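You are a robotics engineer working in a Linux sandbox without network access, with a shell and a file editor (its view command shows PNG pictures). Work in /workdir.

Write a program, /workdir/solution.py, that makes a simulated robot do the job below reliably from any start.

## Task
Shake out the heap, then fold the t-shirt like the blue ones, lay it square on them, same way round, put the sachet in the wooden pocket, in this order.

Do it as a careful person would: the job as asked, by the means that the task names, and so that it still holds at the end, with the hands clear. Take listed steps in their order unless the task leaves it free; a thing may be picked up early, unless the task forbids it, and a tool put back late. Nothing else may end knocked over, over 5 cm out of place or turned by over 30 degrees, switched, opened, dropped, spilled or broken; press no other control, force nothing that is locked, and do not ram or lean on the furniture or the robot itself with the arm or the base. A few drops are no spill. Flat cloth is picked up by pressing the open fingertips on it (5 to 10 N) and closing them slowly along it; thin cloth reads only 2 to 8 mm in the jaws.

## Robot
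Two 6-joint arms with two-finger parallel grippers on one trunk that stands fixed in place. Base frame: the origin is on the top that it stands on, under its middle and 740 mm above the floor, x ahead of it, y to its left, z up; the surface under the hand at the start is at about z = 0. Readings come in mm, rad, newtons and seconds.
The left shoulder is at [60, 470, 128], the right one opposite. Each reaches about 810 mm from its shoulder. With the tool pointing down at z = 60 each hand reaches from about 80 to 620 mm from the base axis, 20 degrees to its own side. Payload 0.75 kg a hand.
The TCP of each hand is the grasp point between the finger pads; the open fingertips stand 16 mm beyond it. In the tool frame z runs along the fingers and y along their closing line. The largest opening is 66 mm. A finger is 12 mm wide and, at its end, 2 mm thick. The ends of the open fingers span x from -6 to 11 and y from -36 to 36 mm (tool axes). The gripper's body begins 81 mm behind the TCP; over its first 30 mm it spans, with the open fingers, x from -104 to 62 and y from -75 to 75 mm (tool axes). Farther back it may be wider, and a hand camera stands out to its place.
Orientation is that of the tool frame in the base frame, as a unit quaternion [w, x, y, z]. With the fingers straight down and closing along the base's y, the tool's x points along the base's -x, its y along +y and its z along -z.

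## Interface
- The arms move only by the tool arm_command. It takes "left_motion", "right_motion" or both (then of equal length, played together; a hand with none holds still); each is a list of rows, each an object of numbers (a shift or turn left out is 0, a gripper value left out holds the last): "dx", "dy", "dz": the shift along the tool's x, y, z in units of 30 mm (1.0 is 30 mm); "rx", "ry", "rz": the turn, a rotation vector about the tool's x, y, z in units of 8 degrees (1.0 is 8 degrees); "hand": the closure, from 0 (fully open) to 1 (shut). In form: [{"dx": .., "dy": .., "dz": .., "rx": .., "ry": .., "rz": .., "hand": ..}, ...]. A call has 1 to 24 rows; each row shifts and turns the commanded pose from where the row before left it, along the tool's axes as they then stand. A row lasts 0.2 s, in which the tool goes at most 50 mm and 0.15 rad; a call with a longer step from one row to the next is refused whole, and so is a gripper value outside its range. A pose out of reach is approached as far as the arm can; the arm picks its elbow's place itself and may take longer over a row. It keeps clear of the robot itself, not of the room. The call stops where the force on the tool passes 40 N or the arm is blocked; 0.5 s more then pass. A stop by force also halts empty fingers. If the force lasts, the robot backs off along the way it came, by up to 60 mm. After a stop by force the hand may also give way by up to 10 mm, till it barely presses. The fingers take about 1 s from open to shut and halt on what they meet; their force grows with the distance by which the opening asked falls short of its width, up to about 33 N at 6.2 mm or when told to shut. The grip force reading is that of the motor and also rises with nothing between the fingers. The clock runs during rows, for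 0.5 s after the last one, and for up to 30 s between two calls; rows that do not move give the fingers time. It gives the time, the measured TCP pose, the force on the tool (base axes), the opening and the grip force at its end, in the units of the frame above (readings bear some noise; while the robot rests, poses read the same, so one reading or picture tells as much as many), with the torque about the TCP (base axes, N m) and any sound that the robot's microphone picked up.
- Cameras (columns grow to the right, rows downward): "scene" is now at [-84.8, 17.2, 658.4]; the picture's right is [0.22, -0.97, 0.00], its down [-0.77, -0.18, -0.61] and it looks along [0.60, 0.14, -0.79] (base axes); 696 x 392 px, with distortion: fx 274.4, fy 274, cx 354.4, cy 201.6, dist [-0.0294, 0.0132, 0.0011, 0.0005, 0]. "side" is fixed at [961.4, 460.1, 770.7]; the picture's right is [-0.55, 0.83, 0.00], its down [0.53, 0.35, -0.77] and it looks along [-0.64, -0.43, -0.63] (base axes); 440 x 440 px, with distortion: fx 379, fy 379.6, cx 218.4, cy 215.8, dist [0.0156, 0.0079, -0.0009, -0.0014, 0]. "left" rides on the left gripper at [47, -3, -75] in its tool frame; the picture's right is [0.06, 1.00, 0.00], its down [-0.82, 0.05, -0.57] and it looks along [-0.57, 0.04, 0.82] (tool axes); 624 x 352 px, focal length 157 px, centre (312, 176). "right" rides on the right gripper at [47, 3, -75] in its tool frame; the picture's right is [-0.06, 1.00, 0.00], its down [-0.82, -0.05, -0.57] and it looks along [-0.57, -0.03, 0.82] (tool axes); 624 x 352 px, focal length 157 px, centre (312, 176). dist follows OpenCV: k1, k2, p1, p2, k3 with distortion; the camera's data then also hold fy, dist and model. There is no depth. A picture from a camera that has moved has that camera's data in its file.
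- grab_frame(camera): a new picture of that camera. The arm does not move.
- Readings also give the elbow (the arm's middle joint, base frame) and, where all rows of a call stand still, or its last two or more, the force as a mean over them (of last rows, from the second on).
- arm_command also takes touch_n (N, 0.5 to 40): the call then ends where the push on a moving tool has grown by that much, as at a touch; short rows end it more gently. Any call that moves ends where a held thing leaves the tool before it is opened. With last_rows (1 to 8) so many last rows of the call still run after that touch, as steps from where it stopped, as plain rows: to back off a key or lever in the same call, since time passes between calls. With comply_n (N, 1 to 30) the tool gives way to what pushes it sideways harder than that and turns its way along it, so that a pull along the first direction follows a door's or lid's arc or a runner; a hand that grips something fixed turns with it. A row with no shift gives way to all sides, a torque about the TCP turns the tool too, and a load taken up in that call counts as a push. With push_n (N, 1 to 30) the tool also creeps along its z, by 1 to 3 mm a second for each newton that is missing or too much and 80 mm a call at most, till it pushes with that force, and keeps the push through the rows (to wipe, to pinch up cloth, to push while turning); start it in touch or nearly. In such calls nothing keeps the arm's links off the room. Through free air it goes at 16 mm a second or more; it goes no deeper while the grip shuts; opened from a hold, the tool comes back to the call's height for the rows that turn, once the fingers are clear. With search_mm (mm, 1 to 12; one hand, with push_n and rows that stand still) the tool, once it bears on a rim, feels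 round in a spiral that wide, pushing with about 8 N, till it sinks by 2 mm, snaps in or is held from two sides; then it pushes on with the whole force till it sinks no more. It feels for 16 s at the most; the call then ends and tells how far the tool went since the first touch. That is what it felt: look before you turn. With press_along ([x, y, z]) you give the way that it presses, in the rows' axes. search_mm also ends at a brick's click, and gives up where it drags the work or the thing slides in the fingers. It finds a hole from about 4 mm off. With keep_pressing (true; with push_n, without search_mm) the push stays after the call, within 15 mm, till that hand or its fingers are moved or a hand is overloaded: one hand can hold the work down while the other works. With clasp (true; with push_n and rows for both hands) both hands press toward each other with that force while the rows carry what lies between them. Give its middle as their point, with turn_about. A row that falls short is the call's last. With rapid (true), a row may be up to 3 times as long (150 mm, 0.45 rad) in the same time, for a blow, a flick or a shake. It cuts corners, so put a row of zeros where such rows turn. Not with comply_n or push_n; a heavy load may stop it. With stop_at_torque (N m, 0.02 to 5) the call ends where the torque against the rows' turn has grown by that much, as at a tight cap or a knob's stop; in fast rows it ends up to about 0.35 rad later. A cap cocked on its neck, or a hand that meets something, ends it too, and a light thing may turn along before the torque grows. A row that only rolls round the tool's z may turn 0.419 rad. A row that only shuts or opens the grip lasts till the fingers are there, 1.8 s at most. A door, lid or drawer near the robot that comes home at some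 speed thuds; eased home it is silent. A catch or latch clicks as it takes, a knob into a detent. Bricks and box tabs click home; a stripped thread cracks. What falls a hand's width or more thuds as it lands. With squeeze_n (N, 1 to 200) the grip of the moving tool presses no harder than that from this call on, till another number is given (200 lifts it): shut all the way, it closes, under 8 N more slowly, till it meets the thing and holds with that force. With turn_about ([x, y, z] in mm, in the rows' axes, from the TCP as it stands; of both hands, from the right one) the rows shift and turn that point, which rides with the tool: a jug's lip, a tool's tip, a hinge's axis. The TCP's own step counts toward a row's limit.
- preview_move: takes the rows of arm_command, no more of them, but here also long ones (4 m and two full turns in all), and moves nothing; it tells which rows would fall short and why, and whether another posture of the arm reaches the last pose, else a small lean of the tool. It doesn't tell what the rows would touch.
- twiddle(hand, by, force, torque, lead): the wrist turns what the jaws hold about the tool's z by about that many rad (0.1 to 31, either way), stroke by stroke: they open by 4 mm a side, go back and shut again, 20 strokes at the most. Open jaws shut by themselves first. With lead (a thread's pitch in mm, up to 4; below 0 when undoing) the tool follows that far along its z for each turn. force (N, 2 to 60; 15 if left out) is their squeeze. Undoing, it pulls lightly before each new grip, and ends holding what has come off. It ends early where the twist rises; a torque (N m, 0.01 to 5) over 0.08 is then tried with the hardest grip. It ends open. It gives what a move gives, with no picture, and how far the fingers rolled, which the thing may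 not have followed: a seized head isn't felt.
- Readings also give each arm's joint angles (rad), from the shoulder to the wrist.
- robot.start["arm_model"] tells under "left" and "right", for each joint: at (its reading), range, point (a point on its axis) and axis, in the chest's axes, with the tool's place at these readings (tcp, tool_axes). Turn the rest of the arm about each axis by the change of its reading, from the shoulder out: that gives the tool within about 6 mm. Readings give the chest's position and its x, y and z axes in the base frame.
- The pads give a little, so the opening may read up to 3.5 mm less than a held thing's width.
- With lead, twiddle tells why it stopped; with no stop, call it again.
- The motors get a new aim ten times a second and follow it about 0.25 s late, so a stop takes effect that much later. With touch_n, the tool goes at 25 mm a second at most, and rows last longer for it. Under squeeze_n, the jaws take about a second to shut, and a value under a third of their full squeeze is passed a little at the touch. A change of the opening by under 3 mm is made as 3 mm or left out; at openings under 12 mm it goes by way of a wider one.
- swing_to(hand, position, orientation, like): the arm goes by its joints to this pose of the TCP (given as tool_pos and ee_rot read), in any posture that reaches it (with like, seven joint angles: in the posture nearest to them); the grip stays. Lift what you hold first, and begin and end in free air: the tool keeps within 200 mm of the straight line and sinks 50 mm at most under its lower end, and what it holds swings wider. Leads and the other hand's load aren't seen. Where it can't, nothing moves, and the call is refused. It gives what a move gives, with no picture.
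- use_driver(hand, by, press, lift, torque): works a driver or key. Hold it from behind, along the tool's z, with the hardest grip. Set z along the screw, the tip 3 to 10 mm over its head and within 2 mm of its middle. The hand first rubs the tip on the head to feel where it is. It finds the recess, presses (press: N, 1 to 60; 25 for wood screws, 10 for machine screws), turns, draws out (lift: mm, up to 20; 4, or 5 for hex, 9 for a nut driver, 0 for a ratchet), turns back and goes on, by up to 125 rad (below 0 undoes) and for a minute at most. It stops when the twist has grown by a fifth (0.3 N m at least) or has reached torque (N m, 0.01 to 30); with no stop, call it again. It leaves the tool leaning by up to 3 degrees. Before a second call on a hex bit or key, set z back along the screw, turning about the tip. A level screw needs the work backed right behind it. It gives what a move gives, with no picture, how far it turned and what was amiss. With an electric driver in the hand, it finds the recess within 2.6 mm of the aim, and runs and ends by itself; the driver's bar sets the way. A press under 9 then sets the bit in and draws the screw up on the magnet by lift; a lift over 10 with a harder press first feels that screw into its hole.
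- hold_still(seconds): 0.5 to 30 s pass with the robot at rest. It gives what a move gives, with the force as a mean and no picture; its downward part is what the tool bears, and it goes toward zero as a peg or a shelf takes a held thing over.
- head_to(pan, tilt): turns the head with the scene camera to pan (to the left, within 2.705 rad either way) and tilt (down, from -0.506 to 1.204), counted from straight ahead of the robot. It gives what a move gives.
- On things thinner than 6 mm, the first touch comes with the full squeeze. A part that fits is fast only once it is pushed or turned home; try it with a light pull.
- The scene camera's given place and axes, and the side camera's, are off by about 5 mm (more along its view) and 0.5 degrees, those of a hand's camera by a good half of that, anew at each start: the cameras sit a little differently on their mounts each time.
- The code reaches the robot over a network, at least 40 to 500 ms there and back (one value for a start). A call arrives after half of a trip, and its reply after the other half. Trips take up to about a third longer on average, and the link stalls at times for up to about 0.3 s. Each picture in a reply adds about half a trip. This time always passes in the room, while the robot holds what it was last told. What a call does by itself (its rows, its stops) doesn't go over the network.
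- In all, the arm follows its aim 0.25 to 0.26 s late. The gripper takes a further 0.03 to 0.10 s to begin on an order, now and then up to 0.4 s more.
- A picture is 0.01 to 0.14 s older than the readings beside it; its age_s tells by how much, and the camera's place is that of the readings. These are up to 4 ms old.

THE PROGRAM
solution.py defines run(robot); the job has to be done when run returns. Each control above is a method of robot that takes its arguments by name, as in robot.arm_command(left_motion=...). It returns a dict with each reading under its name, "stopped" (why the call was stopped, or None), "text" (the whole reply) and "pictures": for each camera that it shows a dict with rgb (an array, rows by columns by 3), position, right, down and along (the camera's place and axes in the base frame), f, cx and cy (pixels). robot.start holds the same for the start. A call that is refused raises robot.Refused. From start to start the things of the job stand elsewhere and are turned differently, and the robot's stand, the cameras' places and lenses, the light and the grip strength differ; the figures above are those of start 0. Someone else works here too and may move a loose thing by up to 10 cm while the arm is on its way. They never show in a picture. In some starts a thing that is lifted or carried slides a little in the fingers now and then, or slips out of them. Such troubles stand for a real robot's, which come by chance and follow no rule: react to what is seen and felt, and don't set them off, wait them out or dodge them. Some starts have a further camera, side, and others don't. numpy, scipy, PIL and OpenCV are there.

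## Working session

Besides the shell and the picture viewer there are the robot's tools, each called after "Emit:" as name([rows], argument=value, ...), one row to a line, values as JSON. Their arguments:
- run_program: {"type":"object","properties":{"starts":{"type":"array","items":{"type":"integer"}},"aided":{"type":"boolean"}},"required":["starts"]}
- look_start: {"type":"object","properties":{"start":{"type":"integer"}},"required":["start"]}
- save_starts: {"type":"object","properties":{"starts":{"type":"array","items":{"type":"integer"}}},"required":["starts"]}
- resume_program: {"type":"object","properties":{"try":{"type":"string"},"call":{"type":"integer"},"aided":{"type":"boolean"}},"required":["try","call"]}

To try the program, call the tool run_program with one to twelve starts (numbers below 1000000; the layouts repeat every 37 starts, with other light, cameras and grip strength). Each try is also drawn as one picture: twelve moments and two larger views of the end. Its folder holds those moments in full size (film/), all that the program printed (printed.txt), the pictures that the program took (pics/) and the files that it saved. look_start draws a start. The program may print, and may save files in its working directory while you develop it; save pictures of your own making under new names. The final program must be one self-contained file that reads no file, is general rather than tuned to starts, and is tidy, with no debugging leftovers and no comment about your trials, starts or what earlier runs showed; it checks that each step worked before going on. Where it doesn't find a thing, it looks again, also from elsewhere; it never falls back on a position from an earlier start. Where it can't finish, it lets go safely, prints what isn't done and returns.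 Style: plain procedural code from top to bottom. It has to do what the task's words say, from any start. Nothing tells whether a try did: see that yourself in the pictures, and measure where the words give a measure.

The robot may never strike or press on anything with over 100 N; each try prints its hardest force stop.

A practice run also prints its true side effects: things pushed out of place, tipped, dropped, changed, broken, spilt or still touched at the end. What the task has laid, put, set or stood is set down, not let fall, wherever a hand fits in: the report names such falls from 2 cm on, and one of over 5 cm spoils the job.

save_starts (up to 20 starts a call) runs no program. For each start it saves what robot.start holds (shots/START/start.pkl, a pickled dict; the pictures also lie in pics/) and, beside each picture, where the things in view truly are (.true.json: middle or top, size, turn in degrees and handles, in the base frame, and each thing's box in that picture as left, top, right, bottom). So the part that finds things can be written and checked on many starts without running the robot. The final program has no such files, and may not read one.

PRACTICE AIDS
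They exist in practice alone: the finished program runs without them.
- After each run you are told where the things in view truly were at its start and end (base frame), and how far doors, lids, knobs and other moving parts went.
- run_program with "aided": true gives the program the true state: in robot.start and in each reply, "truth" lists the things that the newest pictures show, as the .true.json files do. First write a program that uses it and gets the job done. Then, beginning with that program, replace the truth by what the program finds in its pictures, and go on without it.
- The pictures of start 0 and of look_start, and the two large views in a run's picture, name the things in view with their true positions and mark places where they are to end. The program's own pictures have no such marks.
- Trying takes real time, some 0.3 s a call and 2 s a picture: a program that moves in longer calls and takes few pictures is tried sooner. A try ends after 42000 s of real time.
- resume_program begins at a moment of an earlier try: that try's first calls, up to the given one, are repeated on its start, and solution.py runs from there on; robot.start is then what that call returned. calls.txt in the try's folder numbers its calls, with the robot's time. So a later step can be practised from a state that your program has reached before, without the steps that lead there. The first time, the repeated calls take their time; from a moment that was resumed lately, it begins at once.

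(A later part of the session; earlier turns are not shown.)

```bash
cd /workdir && cat src/b_vision.py
```

```text
# Pictures, seen from above

def picture(camera):
    return S['robot'].grab_frame(camera=camera)['pictures'][camera]


def project(cam, points):
    d = points - cam['position']
    depth = d @ cam['along']
    x, y = d @ cam['right'] / depth, d @ cam['down'] / depth
    k1, k2, p1, p2, k3 = cam.get('dist', [0] * 5)
    r2 = x * x + y * y
    gain = 1 + r2 * (k1 + r2 * (k2 + r2 * k3))
    u = cam['cx'] + cam['f'] * (x * gain + 2 * p1 * x * y + p2 * (r2 + 2 * x * x))
    v = cam['cy'] + cam.get('fy', cam['f']) * (y * gain + p1 * (r2 + 2 * y * y) + 2 * p2 * x * y)
    return np.where((depth > 0.3 * norm(d, axis=-1))[..., None], np.stack([u, v], -1), -9).astype(np.float32)


def plan_view(cam, z):
    rgb = cv2.GaussianBlur(cam['rgb'].astype(np.float32), (0, 0), 0.6)
    return cv2.remap(rgb, project(cam, on_level(GRID, z)), None, cv2.INTER_LINEAR)


def table_grey(cam):
    """The colour that this picture gives the grey table."""
    if 'grey' not in cam:
        rgb = plan_view(cam, 0)[(np.abs(GRID[..., 0] - 300) < 220) & (np.abs(GRID[..., 1]) < 520)]
        rgb = rgb[(rgb.min(1) > 45) & (rgb.max(1) < 1.35 * rgb.min(1))]
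        enough = len(rgb) > 200
        cam['grey'] = np.median(rgb[rgb[:, 1] >= np.percentile(rgb[:, 1], 35)], 0) if enough else vec(150, 150, 145)
    return cam['grey']


def sort_colours(cam, rgb):
    level = np.log(rgb / table_grey(cam) + 0.02)
    rg, gb, light = level[..., 0] - level[..., 1], level[..., 1] - level[..., 2], np.exp(level.max(-1))
    return {'yellow': (light > 0.16) & (gb > 0.24) & (gb > 2.15 * rg),
            'red': (light > 0.16) & (rg > 0.42) & (gb < 1.2 * rg),
            'purple': (light > 0.16) & (rg > 0.05) & (gb < -0.07) & (rg - gb > 0.17),
            'wood': (light > 0.3) & (rg > 0.07) & (gb > 0.08) & (gb <= 2.15 * rg),
            'blue': (light > 0.3) & (rg < -0.075) & (rg + gb < -0.17),
            'grey': (light > 0.33) & (np.abs(rg + 0.01) < 0.1) & (np.abs(gb) < 0.17),
            'seen': ~grown(light <= 0.03, 4)}


def colours(cam, z):
    """A mask on the grid for each colour, for things at the height z."""
    return sort_colours(cam, plan_view(cam, z))


def hand_picture(hand):
    """A picture from a hand's camera with its own fingers blacked out."""
    cam = picture(hand)
    row, column = np.indices(cam['rgb'].shape[:2])
    between = np.abs(column - cam['cx']) < 0.77 * opening(hand) - 9 + 0.25 * (row - 143)
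    cam['rgb'] = np.maximum(cam['rgb'], 1) * ((row < 134) | (between & (row < 260)))[..., None]
    return cam


# Masks on the grid

def cells(points):
    return (points[..., :2] - ORIGIN) / CELL


def sample(image, points):
    c = cells(points)
    return ndimage.map_coordinates(image.astype(np.float32), [c[..., 1], c[..., 0]], order=1)


def disc(mm):
    return cv2.getStructuringElement(cv2.MORPH_ELLIPSE, (2 * round(mm / CELL) + 1,) * 2)


def grown(mask, mm):
    return cv2.dilate(mask.astype(np.uint8), disc(mm)) > 0


def bridged(mask, mm):
    return cv2.morphologyEx(mask.astype(np.uint8), cv2.MORPH_CLOSE, disc(mm)) > 0


def solid_part(mask, mm):
    return cv2.morphologyEx(mask.astype(np.uint8), cv2.MORPH_OPEN, disc(mm)) > 0


def around(xy, mm):
    return norm(GRID - xy[:2], axis=-1) < mm


def clearance(mask):
    """The distance from the mask, below zero inside it."""
    outside, inside = ndimage.distance_transform_edt(~mask), ndimage.distance_transform_edt(mask)
    return (outside - inside + np.where(mask, 0.5, -0.5)) * CELL


def blob(mask, least_area, bridge=3):
    """The largest patch of the mask, or None if it is too small."""
    labels, count = ndimage.label(solid_part(bridged(mask, bridge), 4))
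    sizes = np.bincount(labels.ravel())[1:]
    if count == 0 or sizes.max() * CELL ** 2 < least_area:
        return None
    return ndimage.binary_fill_holes(labels == 1 + sizes.argmax())


def outline(mask, step=3.):
    """Evenly spaced points round the mask, anticlockwise."""
    contour = max(cv2.findContours(mask.astype(np.uint8), cv2.RETR_EXTERNAL, cv2.CHAIN_APPROX_NONE)[0], key=len)
    ring = contour[:, 0] * CELL + ORIGIN
    if cv2.contourArea(ring.astype(np.float32), True) < 0:
        ring = ring[::-1]
    ring = ndimage.gaussian_filter1d(ring, 1.2, axis=0, mode='wrap')
    ring = np.vstack([ring, ring[:1]])
    walked = np.r_[0, np.cumsum(norm(np.diff(ring, axis=0), axis=1))]
    return np.column_stack([np.interp(np.arange(0, walked[-1], step), walked, ring[:, k]) for k in (0, 1)])


def free_edge(mask, hidden, gap=7):
    """The points of an outline that do not border on what may hide more of the thing."""
    edge = outline(mask)
    return edge[sample(grown(hidden, gap), edge) < 0.5]


# Finding the table, the board, the pile and the sachet

def prism(corners, bottom, top):
    return np.array([(u, s * v, z) for u, v in corners for s in (-1, 1) for z in (bottom, top)], float)


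def fit_solid(cam, edge, z, solid, guesses, spread=3.):
    """The frame in which a convex solid, as the camera draws it on level z, has that edge; and the error."""
    eye = cam['position']

    def misfit(frame):
        drawn = eye[:2] + (place(solid, frame) - eye[:2]) * (z - eye[2]) / (solid[:, 2:] - eye[2])
        hull = drawn[cv2.convexHull(drawn.astype(np.float32), returnPoints=False)[:, 0]]
        sides = np.roll(hull, -1, 0) - hull
        normals = np.c_[sides[:, 1], -sides[:, 0]] / norm(sides, axis=1)[:, None]
        return (edge @ normals.T - (hull * normals).sum(1)).max(1)

    fits = [optimize.least_squares(misfit, guess, loss='cauchy', f_scale=spread, max_nfev=30) for guess in guesses]
    best = min(fits, key=lambda fit: fit.cost)
    return best.x, np.median(np.abs(best.fun))


def find_table(cam):
    c = colours(cam, 0)
    arms = (GRID[..., 0] < 240) & (np.abs(GRID[..., 1]) > 380)
    top = bridged((c['grey'] | c['yellow']) & ~arms, 4)
    main = blob(solid_part(top, 20), 100000)
    if main is None:
        return None
    pile = blob(c['blue'] & grown(main, 260), 15000)
    if pile is not None:
        main |= grown(pile, 110) & solid_part(top, 10) & (GRID[..., 0] < GRID[main][:, 0].max())
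    hull = cv2.convexHull(cells(GRID[main]).round().astype(np.int32))
    return cv2.fillConvexPoly(np.zeros(main.shape, np.uint8), hull, 1) > 0


def find_board(cam, near=None, top='blue'):
    """The board's frame: the middle of its pocket and the heading from there to the pile, whose top has that colour."""
    c = colours(cam, 4)
    wood = c['wood'] & c['seen'] & grown(S['table'], 6)
    if near is None:
        pile = blob(c[top] & grown(S['table'], 60), 15000)
        wood = None if pile is None else blob(wood & around(GRID[pile].mean(0), 300), 3500, 5)
        if wood is None:
            return None
        pocket = GRID[np.unravel_index(clearance(wood).argmin(), wood.shape)]
        near = vec(*pocket, heading(GRID[pile].mean(0) - pocket))
    else:
        wood = blob(wood & around(place((70, 0), near), 290), 3000, 5)
        if wood is None:
            return None
    edge = free_edge(wood, solid_part(c['blue'] | c['yellow'] | c['purple'], 5) | ~c['seen'])
    edge = edge[sample(grown(solid_part(c['grey'], 3), 10), edge) > 0.5]
    if len(edge) < 40:
        return None
    solid = prism([(BOARD_MIDDLE + s * BOARD[0] / 2, BOARD[1] / 2) for s in (-1, 1)], 0, BOARD_TOP)
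    board, error = fit_solid(cam, edge, 4, solid, [near + (0, 0, turn) for turn in (-15, 0, 15)], 2.)
    return board if error < 3 and abs(board[2] - near[2]) < 40 else None


def match_board(cam, near, side):
    """The frame close to near in which the board's edges, at the pocket and on one side, part wood from table."""
    rgb = cv2.GaussianBlur(cam['rgb'].astype(np.float32), (0, 0), 1.)
    warmth = np.log((rgb[..., 0] + 6) / (rgb[..., 2] + 6))
    seen = cv2.erode((cam['rgb'].max(-1) > 0).astype(np.uint8), np.ones((7, 7)))
    end = [(BOARD_MIDDLE - BOARD[0] / 2, s * v, -1, 0) for s in (-1, 1) for v in range(72, 112, 4)]
    flank = [(u, side * BOARD[1] / 2, 0, side) for u in range(-36, 64, 5)]
    marks, normals = np.hsplit(np.array(end + flank, float), 2)
    level = np.where(((to_frame(cam['position'], near) - marks) * normals).sum(1) > 0, 1., BOARD_TOP)
    shifts = np.stack(np.meshgrid(*[np.arange(-30, 31, 1.5)] * 2), -1).reshape(-1, 2)
    best = (-np.inf,)
    for turn in np.arange(-7.5, 8, 1.5):
        step, visible = 0, 1
        for depth in (-4.5, -1.5, 1.5, 4.5):
            points = shifts[:, None] + place(marks + depth * normals, near + (0, 0, turn))
            pixels = project(cam, np.dstack([points, np.broadcast_to(level, points.shape[:2])]))
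            step = step - np.sign(depth) * cv2.remap(warmth, pixels, None, cv2.INTER_LINEAR) / 2
            visible = visible * cv2.remap(seen, pixels, None, cv2.INTER_NEAREST)
        votes = np.tanh(step / 0.35) * visible
        score = votes.sum(1) - 0.002 * (shifts ** 2).sum(1) - 0.02 * turn ** 2
        i = score.argmax()
        if score[i] > best[0]:
            best = score[i], near + (*shifts[i], turn), min(votes[i, :len(end)].sum(), votes[i, len(end):].sum())
    return best[1] if best[2] > 3.5 else None


def find_pile(cam, board):
    """The pile's frame: its middle and the heading from its collars to its far end."""
    usual = vec(*place((PILE_MIDDLE, -2), board), board[2])
    c = colours(cam, 42)
    blue = blob(c['blue'] & around(usual, 230), 25000)
    if blue is None:
        return None
    solid = prism([(110, 78), (100, 89), (-88, 90), (-112, 48)], 40, 43)
    pile, error = fit_solid(cam, free_edge(blue, ~c['seen']), 42, solid, [usual])
    return pile if error < 4 and norm(pile[:2] - usual[:2]) > 20 else usual


def find_sachet(cam, room):
    c = colours(cam, 11)
    patch = blob(c['purple'] & c['seen'] & room, 700, 9)
    edge = [] if patch is None else free_edge(patch, ~c['seen'], 3)
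    if len(edge) < 25:
        return None
    guesses = [vec(*GRID[patch].mean(0), turn) for turn in (0, 45, 90, 135)]
    sachet, error = fit_solid(cam, edge, 11, prism([(-31, 20), (31, 20)], 4, 19), guesses)
    return sachet if error < 4 else None


# Finding and measuring the shirt

def find_shirt(cam, z=4):
    c = colours(cam, z)
    yellow = c['yellow'] & grown(S['table'], 10)
    return blob(yellow | (c['red'] & ~c['wood'] & grown(yellow, 8) & S['table']), 8000)


def shows_print(cam, shirt):
    return (solid_part(colours(cam, 6)['red'], 2) & ~grown(~shirt, 8)).sum() * CELL ** 2 > 250


def far_ends(cam, shirt):
    """The two ends of the heap, the left one first; lengths along the line of sight are partly its height."""
    edge = outline(shirt, 4.)
    sight = unit(edge.mean(0) - cam['position'][:2])
    d = edge[:, None] - edge
    length = np.hypot(0.8 * d @ sight, d @ perp(sight)) * (d[..., 1] > 0.7 * np.abs(d[..., 0]))
    return edge[list(np.unravel_index(length.argmax(), length.shape))]


def corners(edge, arm=11):
    back, ahead = np.roll(edge, arm, 0) - edge, np.roll(edge, -arm, 0) - edge
    angle = np.degrees(np.arctan2(ahead[:, 0] * back[:, 1] - ahead[:, 1] * back[:, 0], (ahead * back).sum(1))) % 360
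    return np.flatnonzero((angle == ndimage.minimum_filter1d(angle, arm, mode='wrap')) & (angle < 140))


def find_hem(shirt):
    """The misfit and the two corners of what looks most like the hem; the shirt lies left of the way between them."""
    edge = outline(shirt)
    found, best, steps = corners(edge), (np.inf, None), np.arange(5, 45)
    for i in found:
        for j in found:
            width, count = norm(edge[j] - edge[i]), (j - i) % len(edge)
            if not 215 < width < 350 or 3 * count > 1.45 * width:
                continue
            across = unit(edge[j] - edge[i])
            bow = np.abs((np.roll(edge, -i, 0)[:count] - edge[i]) @ perp(across)).mean()
            lean = sum(np.abs((edge[(k + sign * steps) % len(edge)] - edge[k]) @ across).mean()
                       for k, sign in ((i, -1), (j, 1)))
            misfit = abs(width - SHIRT_WIDTH + 4) / 20 + bow / 5 + lean / 16
            if misfit < best[0]:
                best = misfit, edge[[i, j]]
    return best


def half_outline(shirt, frame, hand):
    """The outline in a frame, with v counted toward this hand's side."""
    return to_frame(outline(shirt, 2.), frame) * (1, SIDE[hand])


def reach_at(edge, u):
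    """How far out such an outline goes at u."""
    return edge[np.abs(edge[:, 0] - u) < 5, 1].max(initial=0)


def side_line(edge, first, last):
    """Offset and slope of the outer edge between two values of u."""
    us = np.arange(first, last, 8.)
    vs = np.array([reach_at(edge, u) for u in us])
    return optimize.least_squares(lambda line: line[0] + line[1] * us - vs, [np.median(vs), 0], loss='soft_l1',
                                  f_scale=2., x_scale=[1, 0.01]).x


def centred(shirt, frame, first, last):
    """The frame moved onto the line midway between the shirt's sides, and the width there."""
    left, right = (side_line(half_outline(shirt, frame, hand), first, last) for hand in HANDS)
    offset, slope = (left - right) / 2
    width = (left + right) @ (1, (first + last) / 2)
    return vec(*place((0, offset), frame), frame[2] + np.degrees(np.arctan(slope))), width


def ends_at(shirt, frame, v, within):
    """Where the shirt begins and ends along the frame, in a band about v."""
    inside = to_frame(GRID[shirt], frame)
    us = inside[np.abs(inside[:, 1] - v) < within, 0]
    insist(len(us) == 0 and 'the t-shirt has left its place')
    return us.min(), us.max()


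def flat_frame(shirt, hem):
    """The frame at the middle of the hem if the shirt lies flat and straight before the robot, else None."""
    frame = vec(*hem.mean(0), heading(perp(hem[1] - hem[0])))
    for _ in range(2):
        frame, width = centred(shirt, frame, 25, 215)
    body = [(u, v) for u in range(15, 400, 6) for v in range(-140, 141, 7) if u < 400 - 0.4 * max(abs(v) - 55, 0)]
    covered = sample(shirt, place(body, frame)).mean()
    log('   frame', np.round(frame, 1), 'width', round(width), 'cover', round(float(covered), 3))  #dev
    in_reach = 70 < frame[0] < 200 and abs(frame[1]) < 160 and abs(frame[2]) < 20
    return frame if covered > 0.93 and 285 < width < 335 and in_reach else None


def edge_along(c, p, out, span):
    """How far from p the yellow ends on the line along out, or None."""
    steps = np.arange(-span, span, 1.)
    line = p + steps[:, None] * out
    yellow, seen = (np.mean([sample(c[name], line + k * perp(out)) for k in (-4, 0, 4)], 0)
                    for name in ('yellow', 'seen'))
    score = np.cumsum((yellow - 0.5) * seen)
    i = score.argmax()
    return steps[i] if score[i] > 1.5 and score[i] - score[-1] > 1.5 else None


def match_shirt(hand, c, shirt, target):
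    """Learn by how much this hand's camera puts the shirt, around target, off the scene camera's."""
    def window(image, middle, size):
        i, j = cells(middle).round().astype(int)
        return np.pad(image.astype(np.float32), size)[j:j + 2 * size + 1, i:i + 2 * size + 1]

    def squares(size):
        k = (np.arange(-size, size + 1, dtype=np.float32) * CELL) ** 2
        return k[:, None] + k

    size, leeway, expected = 55, 14, target + S['offset'][hand]
    weight = window(c['seen'], expected, size) * np.exp(-squares(size) / 5000)
    yellow = window(c['yellow'], expected, size)
    miss = cv2.matchTemplate(window(shirt, target, size + leeway), weight * (1 - 2 * yellow), cv2.TM_CCORR)
    miss += (weight * yellow).sum()
    row, column = np.unravel_index((miss + 0.12 * squares(leeway)).argmin(), miss.shape)
    log('   match', hand, S['offset'][hand] - vec(column - leeway, row - leeway) * CELL, 'miss', round(float(miss[row, column] / weight.sum()), 3))  #dev
    insist(miss[row, column] > 0.15 * weight.sum() and 'the t-shirt is not where it was seen')
    S['offset'][hand] = S['offset'][hand] - vec(column - leeway, row - leeway) * CELL
    S['offsets'][hand].append(S['offset'][hand])


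def scene_error():
    """What both hands agree on in their offsets is the scene camera's own error."""
    return np.mean([np.mean(S['offsets'][hand] or [vec(0, 0)], 0) for hand in HANDS], 0)


# Looking for things

def search(name, find):
    """The scene picture and what find makes of it; the head and the empty arms move until it shows the thing."""
    for view, arms in (((0, 1.0), None), ((0.4, 0.9), None), ((-0.4, 0.9), None), ((0, 0.85), (330, 560)),
                       ((0.4, 1.1), None), ((-0.4, 1.1), (260, 300))):
        if arms:
            park(HANDS, *arms)
        if view != S['view']:
            S['view'], S['reading'] = view, S['robot'].head_to(pan=view[0], tilt=view[1])
        cam = picture('scene')
        found = find(cam)
        if found is not None:
            return cam, found
        log('   not found', name, view)  #dev
    raise RuntimeError(f'the {name} is not to be seen')


def look_at_shirt():
    return search('t-shirt', find_shirt)[1]


def look_at_board():
    def find(cam):
        boards = (find_board(cam, near, top) for near, top in ((S['board'], 'blue'), (None, 'blue'), (None, 'yellow')))
        return next((board for board in boards if board is not None), None)

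    S['board'] = search('board', find)[1]
    return S['board']
```

```bash
cd /workdir && sed -n 1,360p src/c_steps.py
```

```text
# Pinching cloth

def edge_grip(hand, edge, out, bite, gap, tilt, pitch, follow=0.35):
    """A grip across an edge: one fingertip bite mm in on the cloth, the other gap mm outside it and lower."""
    head = max(heading(perp(out)), heading(-perp(out)), key=lambda a: along(a) @ along(0.7 * bearing(hand, edge)))
    R = leaning(hand, [on_level(edge, -8), on_level(edge + 8 * along(head), 50)], head, tilt, (heading(-out), pitch))
    return {'middle': edge + out * (gap - bite) / 2, 'R': R, 'span': (bite + gap) / np.cos(np.radians(pitch)),
            'rise': (bite + gap) / 2 * np.tan(np.radians(pitch)),
            'draw': -out * (follow * (bite + gap) + 4 * give(hand, edge)),
            'peek': along(head) * max(0, 14 - 0.7 * np.degrees(np.arccos(-R[2, 2])))}


def give(hand, p):
    """By how many mm the arm yields to a newton there."""
    return distance(hand, p) / 375


def hover(grips, z):
    """Hold the open hands over their grips so that their cameras see them."""
    ways = {}
    for hand, grip in grips.items():
        p = grip['middle'] + grip['peek']
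        ways[hand] = [way(hand, 0.85 * p + 0.15 * aim(hand)[:2], z + 55, grip['R'], closure(grip['span']), FAST),
                      way(hand, p, z, grip['R'])]
    go(ways)


def press_and_shut(grips, surface):
    """Press the open fingertips down till the force shows it, and close them slowly along the table."""
    level = {hand: max(surface, grip['rise']) for hand, grip in grips.items()}
    go({hand: [point(grip['middle'], level[hand] + 18, grip['R'], closure(grip['span']))]
        for hand, grip in grips.items()}, 14)
    log('   lag', {h: np.round(lag(h), 1) for h in grips}, 'F', {h: force(h)[2] for h in grips})  #dev
    ways = {}
    for hand, grip in grips.items():
        p, off = grip['middle'], np.clip(lag(hand), -6, (6, 6, 8))
        ways[hand] = [point(p - off[:2] - 1.5 * along(bearing(hand, p)), level[hand] - off[2] - 4 * give(hand, p),
                            grip['R'])]
    for _ in range(4):
        play(route(ways, 9))
        show('down', ways)  #dev
        ways = {hand: [point(p, p[2] - min(11 - force(hand)[2], 8) * give(hand, p), R)]
                for hand, (p, R) in S['aim'].items() if hand in grips and force(hand)[2] < 6.5}
        if not ways:
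            break
    paths = {}
    for hand, grip in grips.items():
        p, R = S['aim'][hand]
        p = p - (0, 0, (np.clip(10 - force(hand)[2], 0, 8) - np.clip(force(hand)[2] - 18, 0, 6) / 2) * give(hand, p))
        draw = on_level(grip['draw'], surface - level[hand])
        paths[hand] = [(p, R, S['closed'][hand])] + [(p + draw * k, R, 1.) for k in (0.05, 0.3, 0.65, 1, 1, 1)]
        S['pinched'][hand] = grip['middle'], R
    S['squeeze'] = 30
    play(paths)
    S['squeeze'] = 200
    if any(holds(hand) and S['reading'][hand + '_grip_force'] < 10 for hand in grips):
        set_fingers(grips, 1.)
    show('pinch', grips)  #dev


def pinch_edges(shirt, edges, bite, pitch=4., tilts=(0, 0), surface=2.):
    """Pinch the shirt at edges, each given as a point, the way out and, next to a corner, the way to that corner.

    Gives the pinched points as the scene camera would place them.
    """
    todo, pinched = list(edges), {}
    for deeper, gap, steeper in ((0, 9, 0), (3, 5, -6), (7, 11, 5)):
        grips = {hand: edge_grip(hand, edges[hand][0] + S['offset'][hand], edges[hand][1], bite + deeper, gap, tilt,
                                 pitch + steeper) for hand, tilt in zip(HANDS, tilts) if hand in todo}
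        hover(grips, surface + 38)
        for hand, grip in grips.items():
            edge, out, to_corner = edges[hand]
            c = colours(hand_picture(hand), surface + 1.5)
            match_shirt(hand, c, shirt, edge)
            edge = edge + S['offset'][hand]
            if to_corner is not None:
                edge = edge + unit(to_corner) * (
                    edge_along(c, edge - 0.8 * bite * out + to_corner, unit(to_corner), 16) or 0)
            edge = edge + out * (edge_along(c, edge, out, 16 + 2 * deeper) or 0)
            log('   edge', hand, np.round(edge - S['offset'][hand] - edges[hand][0], 1))  #dev
            grip['middle'] = edge + out * (gap - bite - deeper) / 2
            pinched[hand] = edge - S['offset'][hand] - out * (bite + deeper)
        press_and_shut(grips, surface)
        todo = [hand for hand in todo if not holds(hand)]
        if not todo:
            return pinched
        log('   MISSED', todo)  #dev
    raise RuntimeError('the fingers get no hold of the t-shirt')


def put_back():
    """After a mishap near the table: take what a hand still holds back to where it was pinched, and let go."""
    ways = {}
    for hand in filter(holds, HANDS):
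        p, R = S['pinched'][hand]
        height = 12 + min(0.3 * norm(aim(hand)[:2] - p), 90)
        ways[hand] = [way(hand, (aim(hand)[:2] + p) / 2, max(height, aim(hand)[2] / 2), R), way(hand, p, 10, R)]
    if ways:
        play(route(ways, 28))
    let_go(HANDS)


def put_down():
    """After a mishap in the air: lay what a hand still holds on the middle of the table, and let go."""
    high = [hand for hand in HANDS if holds(hand) and aim(hand)[2] > 60]
    if len(high) < 2:
        let_go([hand for hand in HANDS if hand not in high], 40)
    if high:
        half = max(norm(aim('left') - aim('right')) / 2 if len(high) == 2 else 0, 70)
        play(route({hand: [aloft(hand, aim(hand), max(aim(hand)[2], 400), 55)]
                    + [aloft(hand, (x, SIDE[hand] * half - 55), z, tilt)
                       for x, z, tilt in ((480, 440, 55), (370, 250, 40), (190, 20, 20))] for hand in high}))
        let_go(high, 34)


# Shaking out

def choose_place(cam, shirt, half_shape, best_x, xs):
    """Where on the table a shape, given by one half, lies clear of the other things."""
    c = colours(cam, 0)
    things = solid_part(c['wood'] | c['blue'] | c['purple'], 6) & ~grown(shirt, 8)
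    spots = np.array([(x, y) for x in xs for y in range(-130, 46, 5)], float)
    shape = np.array([(u, s * v) for u, v in half_shape for s in (-1, 1)], float)
    room = sample(clearance(things | ~S['table']), spots[:, None] + shape).min(1)
    best = (np.minimum(room, 24) - np.abs(spots - (best_x, -55)) @ (0.2, 0.15)).argmax()
    log('   place', spots[best], 'room', round(float(room[best])))  #dev
    return spots[best]


def pinch_heap(cam, shirt):
    """Pinch the two ends of the heap."""
    ends = far_ends(cam, shirt)
    across, grips = unit(ends[0] - ends[1]), {}
    on_board = (np.abs(to_frame(ends, S['board']) - (PILE_MIDDLE, 0)) < PILE / 2 - 15).all(1).any()
    insist(on_board and 'the t-shirt lies crumpled on the pile')
    for hand, end in zip(HANDS, ends):
        p = end - 12 * SIDE[hand] * across
        grips[hand] = {'middle': p, 'span': 36, 'rise': 0, 'draw': vec(0, 0), 'peek': 0,
                       'R': leaning(hand, [on_level(p, -8), on_level(p, 110)], bearing(hand, p), 24)}
    for depth in (10, 13, 16):
        hover(grips, 70)
        for hand, grip in grips.items():
            c = colours(hand_picture(hand), 5)
            cloth = c['yellow'] & c['seen'] & around(grip['middle'], 55)
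            insist(cloth.sum() < 25 and 'the heap is not where it was seen')
            inside = -clearance(c['yellow'] | ~c['seen'])[cloth]
            points = GRID[cloth][inside >= min(depth, inside.max())]
            outmost = SIDE[hand] * points @ across - 0.35 * norm(points - grip['middle'], axis=1)
            grip['middle'] = points[outmost.argmax()]
        press_and_shut(grips, 3.)
        grips = {hand: grip for hand, grip in grips.items() if not holds(hand)}
        if not grips:
            return
        log('   MISSED', list(grips))  #dev
    raise RuntimeError('the fingers get no hold of the heap')


def spread_heap(cam, shirt):
    """Lift the heap by its ends, stretch and shake it, and draw it out on the table toward the robot."""
    x0, y0 = choose_place(cam, shirt, [(0, 235), (40, 215), (90, 165), (200, 165), (325, 165)], 165, range(135, 200, 5))
    pinch_heap(cam, shirt)
    half = 185

    def held(hand, x, z, tilt):
        return aloft(hand, vec(x, y0 + SIDE[hand] * half), z, tilt)

    carry({hand: [raised(hand, 90), aloft(hand, (held(hand, 380, 450, 55)[0] + aim(hand)) / 2, 290, 40),
                  held(hand, 380, 450, 55)] for hand in HANDS})
    while half < 220 and force('right')[1] - force('left')[1] < 7:
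        half += 18
        carry({hand: [held(hand, 380, 450, 55)] for hand in HANDS})
    half -= 4
    shake(2)
    carry({hand: [held(hand, x0 + 390, 375, 55), held(hand, x0 + 240, 240, 40), held(hand, x0, 20, 20)]
           for hand in HANDS})
    let_go(HANDS, 34, {hand: vec(-12, 12 * SIDE[hand]) for hand in HANDS})


def pinch_hem(shirt, hem, first):
    """Pinch the hem's corners, the left hand that with the index first. Gives half the span that keeps it taut."""
    across, edges = unit(hem[1] - hem[0]), {}
    for hand, k in zip(HANDS, (first, 1 - first)):
        to_corner = 14 * (2 * k - 1) * across
        edges[hand] = hem[k] - to_corner, -perp(across), to_corner
    pinch_edges(shirt, edges, 18, 3, (15, 15))
    return norm(aim('left') - aim('right')) / 2 + 3


def lay_from_hem(cam, shirt, hem, first):
    """Hang the shirt from its hem, shake it, and draw it out flat toward the robot."""
    shape = [(0, 160), (120, 160), (245, 195), (290, 215), (330, 230), (385, 135), (425, 55), (420, 0)]
    x0, y0 = choose_place(cam, shirt, shape, 120, range(95, 160, 5))
    half = pinch_hem(shirt, hem, first)

    def at(hand, x):
        return vec(x + S['offset'][hand][0], y0 + SIDE[hand] * half)

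    carry({hand: [raised(hand, 70), aloft(hand, at(hand, np.clip(hem[0, 0], 320, 460)), 330, 50),
                  aloft(hand, at(hand, 460), 535, 72)] for hand in HANDS})
    shake(1)
    ways = {}
    for hand in HANDS:
        R = leaning(hand, [on_level(at(hand, x0 + 18), 0)], -90 * SIDE[hand], 15)
        ways[hand] = [aloft(hand, at(hand, 590), 440, 65), aloft(hand, at(hand, 400), 290, 45),
                      way(hand, at(hand, x0 + 90), 70, R), point(at(hand, x0 + 18), 4, R, None, 30)]
    carry(ways)
    let_go(HANDS, 24, {hand: vec(-24, 0) for hand in HANDS})


def lay_crosswise(shirt, hem):
    """Lay the shirt down with one corner of its hem behind the other, so that the hands can change corners."""
    half = pinch_hem(shirt, hem, 0)
    stations = ((300, -55, 90, 240, 40), (350, -55, 90, 440, 55), (350, -110, 135, 440, 55), (350, -170, 180, 400, 55),
                (350, -90, 180, 220, 40), (350, 40, 180, 12, 20))
    carry({hand: [raised(hand, 70)] + [aloft(hand, vec(x, y) + SIDE[hand] * half * along(turn), z, tilt)
                                       for x, y, turn, z, tilt in stations] for hand in HANDS})
    let_go(HANDS, 24, {hand: vec(0, 20) for hand in HANDS})


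def shake_out():
    """Work on the shirt till it lies flat, front down, with its hem toward the robot. Gives its mask and frame."""
    last = None
    for moves_left in range(7, -1, -1):
        cam, shirt = search('t-shirt', find_shirt)
        misfit, hem = find_hem(shirt)
        frame = flat_frame(shirt, hem) if misfit < 5 else None
        note('shake out', last, 'hem', round(misfit, 1), 'area', shirt.sum() * CELL ** 2, 'print', shows_print(cam, shirt))  #dev
        if frame is not None and not shows_print(cam, shirt):
            return shirt, frame
        insist(not moves_left and 'the t-shirt does not come to lie flat')
        spread = shirt.sum() * CELL ** 2 > 70000
        try:
            if frame is not None:
                lay_crosswise(shirt, hem)
                last = 'crosswise'
            elif last == 'crosswise' and misfit < 8:
                lay_from_hem(cam, shirt, hem, hem[:, 0].argmax())
                last = 'hem'
            elif (spread and misfit < 6.5) or (last == 'spread' and misfit < 12):
                lay_from_hem(cam, shirt, hem, hem[:, 1].argmax())
                last = 'hem'
            else:
                spread_heap(cam, shirt)
                last = 'spread'
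        except RuntimeError:
            mishap()  #dev
            put_down()


# Folding

def fold_over(hand, frame, start, flat, line, top):
    """Carry the pinched point from start over the line to the mirror image of its place on the flat shirt."""
    pivot = line + 5

    def at(u, v, z, pace):
        return way(hand, spot(frame, hand, u, v) + S['offset'][hand], z, S['pinched'][hand][1], None, pace)

    arc = []
    for angle in (40, 70, 105, 135):
        u, v = start + (flat - start) * min(1, angle / 105)
        out, up = 0.93 * (v - pivot) * along(angle)
        arc.append(at(u, pivot + out, 4 + up, 28))
    end = 2 * pivot - flat[1]
    log('   fold', hand, np.round(start), np.round(flat), round(end))  #dev
    carry({hand: arc + [at(flat[0], end + 14, top + 10, 28), at(flat[0], end, top, 15)]})
    let_go([hand], 22, {hand: -22 * outward(frame, hand)})


def fold_edges(shirt, frame, edges, flat, bite, line, tops):
    """Pinch the sides at edges, and fold first the left and then the right one over the line."""
    pinched = pinch_edges(shirt, {hand: (spot(frame, hand, *edge), outward(frame, hand), None)
                                  for hand, edge in edges.items()}, bite)
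    start = {hand: to_frame(p, frame) * (1, SIDE[hand]) for hand, p in pinched.items()}
    if len(edges) == 2:
        u, v = start['right']
        flap, aside = v - line - 5, tipped(S['aim']['right'][1], frame[2] + 90, 25)
        carry({'right': [way('right', spot(frame, 'right', u, v - 0.04 * flap) + S['offset']['right'], 4 + 0.25 * flap,
                             aside)]}, 28)
    for hand, top in zip(HANDS, tops):
        if hand in edges:
            fold_over(hand, frame, start[hand], start[hand] + flat[hand] - edges[hand], line, top)


def waist(edge):
    return vec(55, reach_at(edge, 55))


def cuff(edge):
    """The place for the fingers on a sleeve's end."""
    sleeve = edge[(edge[:, 0] > 235) & (edge[:, 0] < 365)]
    insist(len(sleeve) == 0 and 'the t-shirt has left its place')
    u = min(sleeve[sleeve[:, 1] > sleeve[:, 1].max() - 3, 0].mean() - 16, 325)
    return vec(u, reach_at(edge, u))


def fold_in_sides(shirt, frame):
    """Fold in the sides at the hem, then at the sleeves. Gives the shirt's new mask."""
    for find, bite, line, tops in [(waist, 16, 84, (7, 7)), (cuff, 18, 87, (9, 13))]:
        if find is waist:
            cuffs = {hand: cuff(half_outline(shirt, frame, hand)) for hand in HANDS}
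        for tries_left in (3, 2, 1, 0):
            edges = {hand: find(half_outline(shirt, frame, hand)) for hand in HANDS}
            note('sides', find.__name__, {h: np.round(e) for h, e in edges.items()})  #dev
            edges = {hand: edge for hand, edge in edges.items() if edge[1] > 122}
            if not edges:
                break
            insist(not tries_left and 'a side of the t-shirt does not stay folded')
            flat = {hand: cuffs[hand] if edge[1] > 190 and norm(cuffs[hand] - edge) < 70 else edge
                    for hand, edge in edges.items()}
            try:
                fold_edges(shirt, frame, edges, flat, bite, line, tops)
            except RuntimeError:
                mishap()  #dev
                put_back()
            shirt = look_at_shirt()
    return shirt


def fold_hem(shirt, frame):
    """Pinch the hem with the sides that lie on it, and carry it over onto the shoulders."""
    edges, across, shoulders, tilts = {}, {}, [], vec(30, 22) + vec(-1, 1) * np.clip(0.25 * frame[1] + 8, 0, 22)
    for hand in HANDS:
        edge = half_outline(shirt, frame, hand)
        across[hand] = np.clip(reach_at(edge, edge[:, 0].min() + 25) - 19, 62, 80)
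        hem, shoulder = ends_at(shirt, frame, SIDE[hand] * across[hand], 3)
        edges[hand] = spot(frame, hand, hem, across[hand]), -along(frame[2]), None
        shoulders.append(shoulder)
    pinched = pinch_edges(shirt, edges, 20, 7, tilts, 4.)
    land, ways = np.mean(shoulders) - 31, {}
    log('   shoulders', np.round(shoulders), 'across', across, 'land', round(land))  #dev
    for hand, tilt in zip(HANDS, tilts):
        half, ways[hand] = (land - to_frame(pinched[hand], frame)[0]) / 2, []
        for angle in np.radians([20, 45, 70, 95, 120, 145, 165, 178]):
            radius = half * (1 - 0.1 * np.sin(2 * angle) ** 2 - 0.05 * np.sin(angle))
            offset = S['offset'][hand] + (scene_error() - S['offset'][hand]) * angle / np.pi
            p = spot(frame, hand, land - half - radius * np.cos(angle), across[hand] + 1) + offset
            p = on_level(p, 8 + radius * np.sin(angle))
            ways[hand].append((p, leaning(hand, [p], frame[2] - 90 * SIDE[hand], tilt), None, 35 if angle < 3 else 18))
    carry(ways)
    let_go(HANDS, 24, {hand: 22 * along(frame[2]) for hand in HANDS})


def fold_in_half(shirt, frame):
    """Gives the folded shirt's mask and frame, and where along that the fold and the collar lie."""
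    frame = centred(shirt, frame, 20, 385)[0]
    collar = ends_at(shirt, frame, 0, 80)[1]
    note('strip', np.round(frame, 1), collar, [(u, *(round(reach_at(half_outline(shirt, frame, h), u)) for h in HANDS)) for u in range(20, 400, 40)])  #dev
    for _ in range(2):
        try:
            fold_hem(shirt, frame)
        except RuntimeError:
            mishap()  #dev
            put_back()
        shirt = look_at_shirt()
        folds = [ends_at(shirt, frame, v, 10)[0] for v in (-50, 50)]
        note('packet', np.round(folds), collar)  #dev
        if all(abs(collar - fold - PILE[0]) < 35 for fold in folds):
            return shirt, frame, np.mean(folds), collar
        insist(max(folds) > 70 and 'the t-shirt is folded askew')
```

```bash
cd /workdir && sed -n 361,700p src/c_steps.py
```

```text
    raise RuntimeError('the hem does not stay on the shoulders')


# Moving the board

def work_place(board, shirt, frame):
    """A free place for the board at which both hands reach the pile."""
    off_shirt, on_table = clearance(shirt), -clearance(S['table'])
    rim = np.array([p for k in np.linspace(-1, 1, 8) for s in (-1, 1) for p in ((k, s), (s, k))])
    rim = rim * BOARD / 2 + (BOARD_MIDDLE, 0)
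    spots = np.array([(x, y) for x in range(120, 330, 10) for y in range(100, 460, 10)], float)
    left_hand = place([(365, 175), (335, 160)], frame)

    def lack(distances, least):
        return np.maximum(least - distances.min(1), 0)

    best = (np.inf,)
    for turn in range(-50, 11, 5):
        turned = vec(0, 0, turn)
        edge = spots[:, None] + place(rim, turned)
        grips = spots[:, None] + place(vec((-100, 75), (-100, -75), (130, -75)) + (PILE_MIDDLE, 0), turned)
        off_pile = (np.abs(to_frame(left_hand - spots[:, None], turned) - (PILE_MIDDLE, 0)) - PILE / 2).max(-1)
        cost = 6 * (lack(sample(off_shirt, edge), 24) + lack(sample(on_table, edge), -10)
                    + lack(distance('left', edge), 135) + lack(norm(edge, axis=-1), 80))
        cost += 3 * (lack(off_pile, 32) + lack(distance('left', grips[:, :1]), 235))
        cost += np.maximum(distance('right', grips[:, 1:]) - (660, 700), 0).sum(1)
        cost += 0.04 * norm(spots - board[:2], axis=1) + 0.3 * abs(turn - board[2]) + 0.4 * abs(turn + 10)
        if cost.min() < best[0]:
            best = cost.min(), vec(*spots[cost.argmin()], turn)
    log('   work place', best)  #dev
    return best[1]


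def is_at(board, goal, within):
    return norm(board[:2] - goal[:2]) < within and abs(board[2] - goal[2]) < 0.4 * within


def slide_board(board, goal, within, looked_again):
    """Take the board by the side wall of its pocket and slide it to goal."""
    wall = (-4, -61)
    p = place(wall, board) + scene_error()
    R = leaning('left', [on_level(p, 10)], board[2])
    go({'left': [way('left', p, 150, R, closure(50), FAST), way('left', p, 52, R)]})
    seen = match_board(hand_picture('left'), board, -1)
    log('   board', np.round(board, 1), 'by hand', seen if seen is None else np.round(seen, 1))  #dev
    insist(seen is None and not looked_again and 'the board is not where it was seen')
    seen = board + on_level(scene_error(), 0) if seen is None else seen
    off = np.clip(lag('left'), -8, 8)
    p = place(wall, seen) - 0.6 * off[:2]
    R = leaning('left', [on_level(p, 10)], seen[2])
    go({'left': [point(p, 36, R), point(p, 14 - off[2], R, None, 15)]})
    S['squeeze'] = 40
    set_fingers(['left'], 1., 5)
    show('wall', ['left'])  #dev
    insist(not 3 < opening('left') < 13 and 'the fingers have missed the pocket')
    shift, z, target = aim('left')[:2] - place(wall, board), aim('left')[2] + 6, goal
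    for _ in range(3):
        stations = np.linspace(S['board'], target, 5)[1:]
        go({'left': [way('left', place(wall, at) + shift, z, rotation((0, 0, np.radians(at[2] - board[2]))) @ R)
                     for at in stations]}, 18, 0.05)
        S['board'] = target
        found = find_board(picture('scene'), goal)
        log('   at', found, 'goal', goal)  #dev
        if found is None or is_at(found, goal, 0.6 * within):
            break
        target = target + np.clip(goal - found, (-25, -25, -12), (25, 25, 12))


def bring_board(goal, within):
    for attempt in range(5):
        board = look_at_board()
        note('board', np.round(board, 1), 'goal', np.round(goal, 1))  #dev
        if is_at(board, goal, within):
            return board
        insist(attempt == 4 and 'the board does not go to its place')
        with suppress(RuntimeError):
            slide_board(board, goal, within, attempt > 0)
        S['squeeze'] = 200
        let_go(['left'], max(26, opening('left')))


# Turning the folded shirt over onto the pile

def corner_grip(hand, frame, u, v, bite, gap, yaw, tilt, pitch):
    """A slanting grip across a corner of the folded shirt, with the inner fingertip at u, v."""
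    out = along(frame[2] + yaw * SIDE[hand])
    return edge_grip(hand, spot(frame, hand, u, v) + bite * out, out, bite, gap, tilt, pitch, 0.5)


def find_corner(hand, frame, collar, half):
    """Where this hand's camera sees the shoulder end and the side of the folded shirt."""
    c = colours(hand_picture(hand), 3.)

    def shift(points, out, span):
        found = [edge_along(c, spot(frame, hand, u, v), out, span) for u, v in points]
        log('   corner', hand, found)  #dev
        found = [d for d in found if d is not None]
        insist(not found and 'the folded t-shirt is not where it was seen')
        return np.clip(np.median(found), -22, 22)

    v = half + shift([(collar - du, half) for du in (44, 54, 64, 74)], outward(frame, hand), 32)
    return vec(collar - 32 + shift([(collar - 22, v - dv) for dv in (14, 20, 26)], along(frame[2]), 38), v)


def shoulder_hangs(hand):
    """Whether cloth has stayed behind, on the far side of the lifted fingers."""
    cam = hand_picture(hand)
    yellow = solid_part(sort_colours(cam, cam['rgb'][60:134])['yellow'], 4)
    log('   beyond', hand, (SIDE[hand] * (np.flatnonzero(yellow.any(0)) - cam['cx'])).max(initial=0), 'w', opening(hand))  #dev
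    return (SIDE[hand] * (np.flatnonzero(yellow.any(0)) - cam['cx'])).max(initial=0) > 44


def hanging(hand, frame):
    return facing(frame[2] - 90 * SIDE[hand], 38)


def lift_corners(shirt, frame, collar):
    """Grip all layers at both shoulders and lift a little. Gives the frame between the grips and half their span."""
    half = {hand: np.clip(reach_at(half_outline(shirt, frame, hand), collar - 85), 85, 102) for hand in HANDS}
    frame, todo = frame + on_level(scene_error(), 0), HANDS
    for deeper, gap, steeper, least in ((0, 8, 0, 3), (4, 11, -7, 3), (7, 12, 4, 0.7), (4, 14, -12, 0.7)):
        hover({hand: corner_grip(hand, frame, collar - 54, half[hand] - 28, 35, 8, 25, 26, 24) for hand in todo}, 64)
        grips, bite = {}, CORNER_BITE + deeper
        for hand in todo:
            u, v = find_corner(hand, frame, collar, half[hand]) - (CORNER_INSET, bite * along(CORNER_YAW)[1])
            grips[hand] = corner_grip(hand, frame, u, v, bite, gap, CORNER_YAW, 6, CORNER_PITCH + steeper)
        go({hand: [point(grip['middle'], 52, grip['R'], closure(grip['span']))] for hand, grip in grips.items()})
        press_and_shut(grips, 5.)
        peek('side', *todo)  #dev
        todo = [hand for hand in todo if opening(hand) < least]
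        if not todo:
            low = dict(S['aim'])
            middle = vec(*(aim('left') + aim('right'))[:2] / 2, frame[2])
            span = norm(aim('left') - aim('right')) / 2 + 10

            def lifted(hand, back, z, share):
                return way(hand, spot(middle, hand, -back, span), z, blend(low[hand][1], hanging(hand, frame), share))

            play(route({hand: [lifted(hand, 5, 40, 0.1), lifted(hand, 22, 100, 0.5)] for hand in HANDS}, 30))
            peek('side')  #dev
            todo = [hand for hand in HANDS if shoulder_hangs(hand) or not holds(hand)]
            if not todo:
                return middle, span
            go({hand: [lifted(hand, 0, 40, 0.1), lifted(hand, -4, 10, 0)] for hand in HANDS}, 25)
        log('   SCOOP AGAIN', todo)  #dev
        let_go(todo, 30, {hand: 20 * along(frame[2] + CORNER_YAW * SIDE[hand]) for hand in todo}, stay_near=True)
    raise RuntimeError('the fingers do not get all layers of the folded t-shirt')


def lay_on_pile(middle, span, hang, collar, pile):
    """Lift the folded shirt till it hangs, set its fold on the pile's far end and lay the shoulders toward the robot.

    The fold is hang mm below the fingers, and the collar ends collar mm beyond them.
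    """
    carry({hand: [way(hand, spot(middle, hand, -back, span), z, hanging(hand, middle))
                  for back, z in ((70, hang - 15), (110, PILE_TOP + hang + 45))] for hand in HANDS}, 35)
    peek('side', 'scene')  #dev
    end = (collar - hang) / 2
    fold = end + hang
    log('   hang', round(hang), 'collar', round(collar), 'span', round(span), 'pile', np.round(pile, 1))  #dev

    def follow(*stations):
        ways = {}
        for hand, tilt, last_tilt in (('left', 30, 8), ('right', 42, 20)):
            upright, off = facing(pile[2] - 90 * SIDE[hand], tilt), np.clip(lag(hand), -20, 20) * (1, 1, 0.85)
            last = tipped(facing(pile[2] - (90 + LAY_YAW) * SIDE[hand], last_tilt), pile[2] - LAY_YAW * SIDE[hand],
                          LAY_PITCH)
            ways[hand] = [way(hand, spot(pile, hand, u, span) - off[:2], PILE_TOP + z - off[2],
                              blend(upright, last, share), None, pace) for u, z, share, pace in stations]
        carry(ways)
        log('   lag', {h: np.round(lag(h)) for h in HANDS})  #dev

    def arc(angle, slack):
        up, back = (hang - slack) * along(angle)
        return fold - back, 6 + up, (angle - 15) / 70, 26

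    follow((fold + 14, hang + 50, 0, 35), (fold + 14, hang + 30, 0, 12))
    peek('side', 'scene')  #dev
    follow((fold + 10, hang - 12, 0, 15), arc(15, 14))
    follow(arc(35, 12), arc(52, 10))
    follow(arc(70, 7), (end + 8, 34, 1, 20))
    peek('side', 'scene')  #dev
    follow((end, LAY_HEIGHT, 1, 10))
    show('set')  #dev
    peek('side', 'left', 'right')  #dev
    let_go(HANDS, 34, {hand: 32 * along(pile[2] + (180 - LAY_YAW) * SIDE[hand]) for hand in HANDS})


def lies_square(pile):
    """Whether the shirt's four edges are those of the pile."""
    shirt = search('t-shirt', lambda cam: find_shirt(cam, PILE_TOP + 14))[1]
    sides = [side_line(half_outline(shirt, pile, hand), -60, 85) @ (1, u) for hand in HANDS for u in (-60, 85)]
    off = np.r_[np.abs(ends_at(shirt, pile, 0, 70)) - PILE[0] / 2, np.array(sides) - PILE[1] / 2]
    note('on pile: near far left left right right', np.round(off))  #dev
    peek('side')  #dev
    return np.abs(off).max() < 25


def fold_onto_pile():
    """Gives whether the shirt has come to lie square on the pile."""
    shirt, frame = shake_out()
    shirt = fold_in_sides(shirt, frame)
    shirt, frame, fold, collar = fold_in_half(shirt, frame)
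    S['home'] = look_at_board()
    board = bring_board(work_place(S['home'], shirt, frame), 22)
    pile = search('pile', lambda cam: find_pile(cam, board))[1]
    middle, span = lift_corners(look_at_shirt(), frame, collar)
    gripped = to_frame(middle[:2] - scene_error(), frame)[0]
    log('   scene error', np.round(scene_error(), 1))  #dev
    lay_on_pile(middle, span, gripped - fold, collar - gripped, pile + on_level(scene_error(), 0))
    return lies_square(pile)


def return_board():
    if S['home'] is not None:
        bring_board(S['home'], 14)
        S['home'] = None


# The sachet

def take_sachet(hand, sachet, level):
    """Grip the sachet across its width. Gives how high the fingertips are over what it lies on."""
    head = max(sachet[2] + vec(-180, 0, 180), key=lambda a: along(a) @ along(0.6 * bearing(hand, sachet)))
    p = sachet[:2] + 22 * along(head)
    R = leaning(hand, [on_level(p, 0), on_level(p, 60)], head)
    go({hand: [way(hand, p, 150, R, 0., FAST), way(hand, p, level + 62, R)]})
    seen = find_sachet(hand_picture(hand), around(sachet, 140))
    log('   sachet', np.round(sachet), 'by hand', seen if seen is None else np.round(seen))  #dev
    insist(seen is None and 'the sachet is not where it was seen')
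    R = leaning(hand, [on_level(seen, 0), on_level(seen, 60)], head + (seen[2] - head + 90) % 180 - 90)
    go({hand: [point(seen, level + 34, R)]})
    off = np.clip(lag(hand), -9, 9)
    go({hand: [point(seen[:2] - off[:2], level + 7 - off[2], R)]}, 16)
    S['squeeze'] = 9
    set_fingers([hand], 1., 2)
    show('sachet', [hand])  #dev
    insist(not 15 < opening(hand) < 50 and 'the fingers have missed the sachet')
    return measured(hand)[0][2] - level


def set_down(hand, p, R, z):
    """Lower the held sachet till the fingertips are at z, and let go."""
    carry({hand: [way(hand, p, z + 12, R)]}, 14)
    play(route({hand: [way(hand, p, z - lag(hand)[2] - 2, R)]}, 7))
    show('set down', [hand])  #dev
    set_fingers([hand], closure(opening(hand) + 12), 3)
    go({hand: [raised(hand, aim(hand)[2] + 35, 20), raised(hand, 160, FAST), parked(hand)]})


def hand_across(height):
    """Carry the sachet low over the table to where the left hand reaches it."""
    z, middle = aim('right')[2] + 16, vec(265, 15)
    carry({'right': [raised('right', z, 15), way('right', middle, z, facing(0))]}, 36)
    set_down('right', middle, facing(0), height)


def put_in_pocket(board, height):
    """Carry the sachet in from the side, just over the rim, and lower it where the hand's camera sees the pocket."""
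    R, z = leaning('left', [on_level(board, 10)], board[2] - 90), height + 41

    def beside(v, level, pace=None):
        return way('left', place((-5, v), board), level, R, None, pace)

    carry({'left': [raised('left', z - 20, 15), beside(-230, z - 8), beside(-165, z)]}, 36)
    high = z - np.clip(lag('left')[2], -12, 0)
    carry({'left': [beside(-140, high, 15), beside(40, high)]}, 36)
    seen = match_board(hand_picture('left'), board, 1)
    log('   pocket', np.round(board, 1), 'by hand', seen if seen is None else np.round(seen, 1))  #dev
    seen = board + on_level(scene_error(), 0) if seen is None else seen
    R = leaning('left', [on_level(seen, 10)], seen[2] - 90)
    carry({'left': [way('left', seen, z - 4, R)]}, 20)
    set_down('left', seen[:2] - np.clip(lag('left')[:2], -8, 8), R, POCKET_FLOOR + height)


def stow_sachet():
    for moves_left in range(7, -1, -1):
        board = look_at_board()
        sachet = search('sachet', lambda cam: find_sachet(cam, grown(S['table'], 10)))[1]
        u, v = to_frame(sachet, board)
        note('sachet', np.round(sachet), 'in pocket frame', round(u), round(v))  #dev
        if abs(u) < 34 and abs(v) < 70:
            return
        insist(not moves_left and 'the sachet does not get into the pocket')
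        hand = 'left' if distance('left', sachet) < 570 else 'right'
        height = 0
        try:
            height = take_sachet(hand, sachet, BOARD_TOP if -45 < u < 60 and abs(v) < BOARD[1] / 2 else 0)
            if hand == 'left':
                put_in_pocket(board, height)
            else:
                hand_across(height)
        except RuntimeError:
            mishap()  #dev
            if holds(hand):
                play(route({hand: [way(hand, aim(hand), height + 2, S['aim'][hand][1])]}, 7))
            let_go([hand], FULL_OPENING)


# The job

def run(robot):
    S.update(robot=robot, reading=robot.start, view=None, board=None, home=None, squeeze=200, pinched={},
             told=dict.fromkeys(HANDS, 200), closed=dict.fromkeys(HANDS, 0.),
             offset={hand: vec(0, 0) for hand in HANDS}, offsets={hand: [] for hand in HANDS})
    S['aim'] = {hand: measured(hand) for hand in HANDS}
    todo = ['fold the t-shirt and lay it on the pile', 'put the sachet in the pocket']
    try:
        park(HANDS)
        S['table'] = search('table', find_table)[1]
        look_at_board()
        for tries_left in (1, 0):
            try:
                if not fold_onto_pile():
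                    print('Not done: the t-shirt is on the pile, but its edges are not square with it.')
                break
            except RuntimeError as trouble:
                mishap()  #dev
                put_down()
                return_board()
                insist(not tries_left and trouble)
        todo[0] = 'slide the board back to its place'
        return_board()
        del todo[0]
        stow_sachet()
    except (RuntimeError, robot.Refused) as trouble:
        mishap()  #dev
        S['aim'] = {hand: measured(hand) for hand in HANDS}
        put_down()
        print(f'Not done: {"; ".join(todo)}. Reason: {trouble}.')
```

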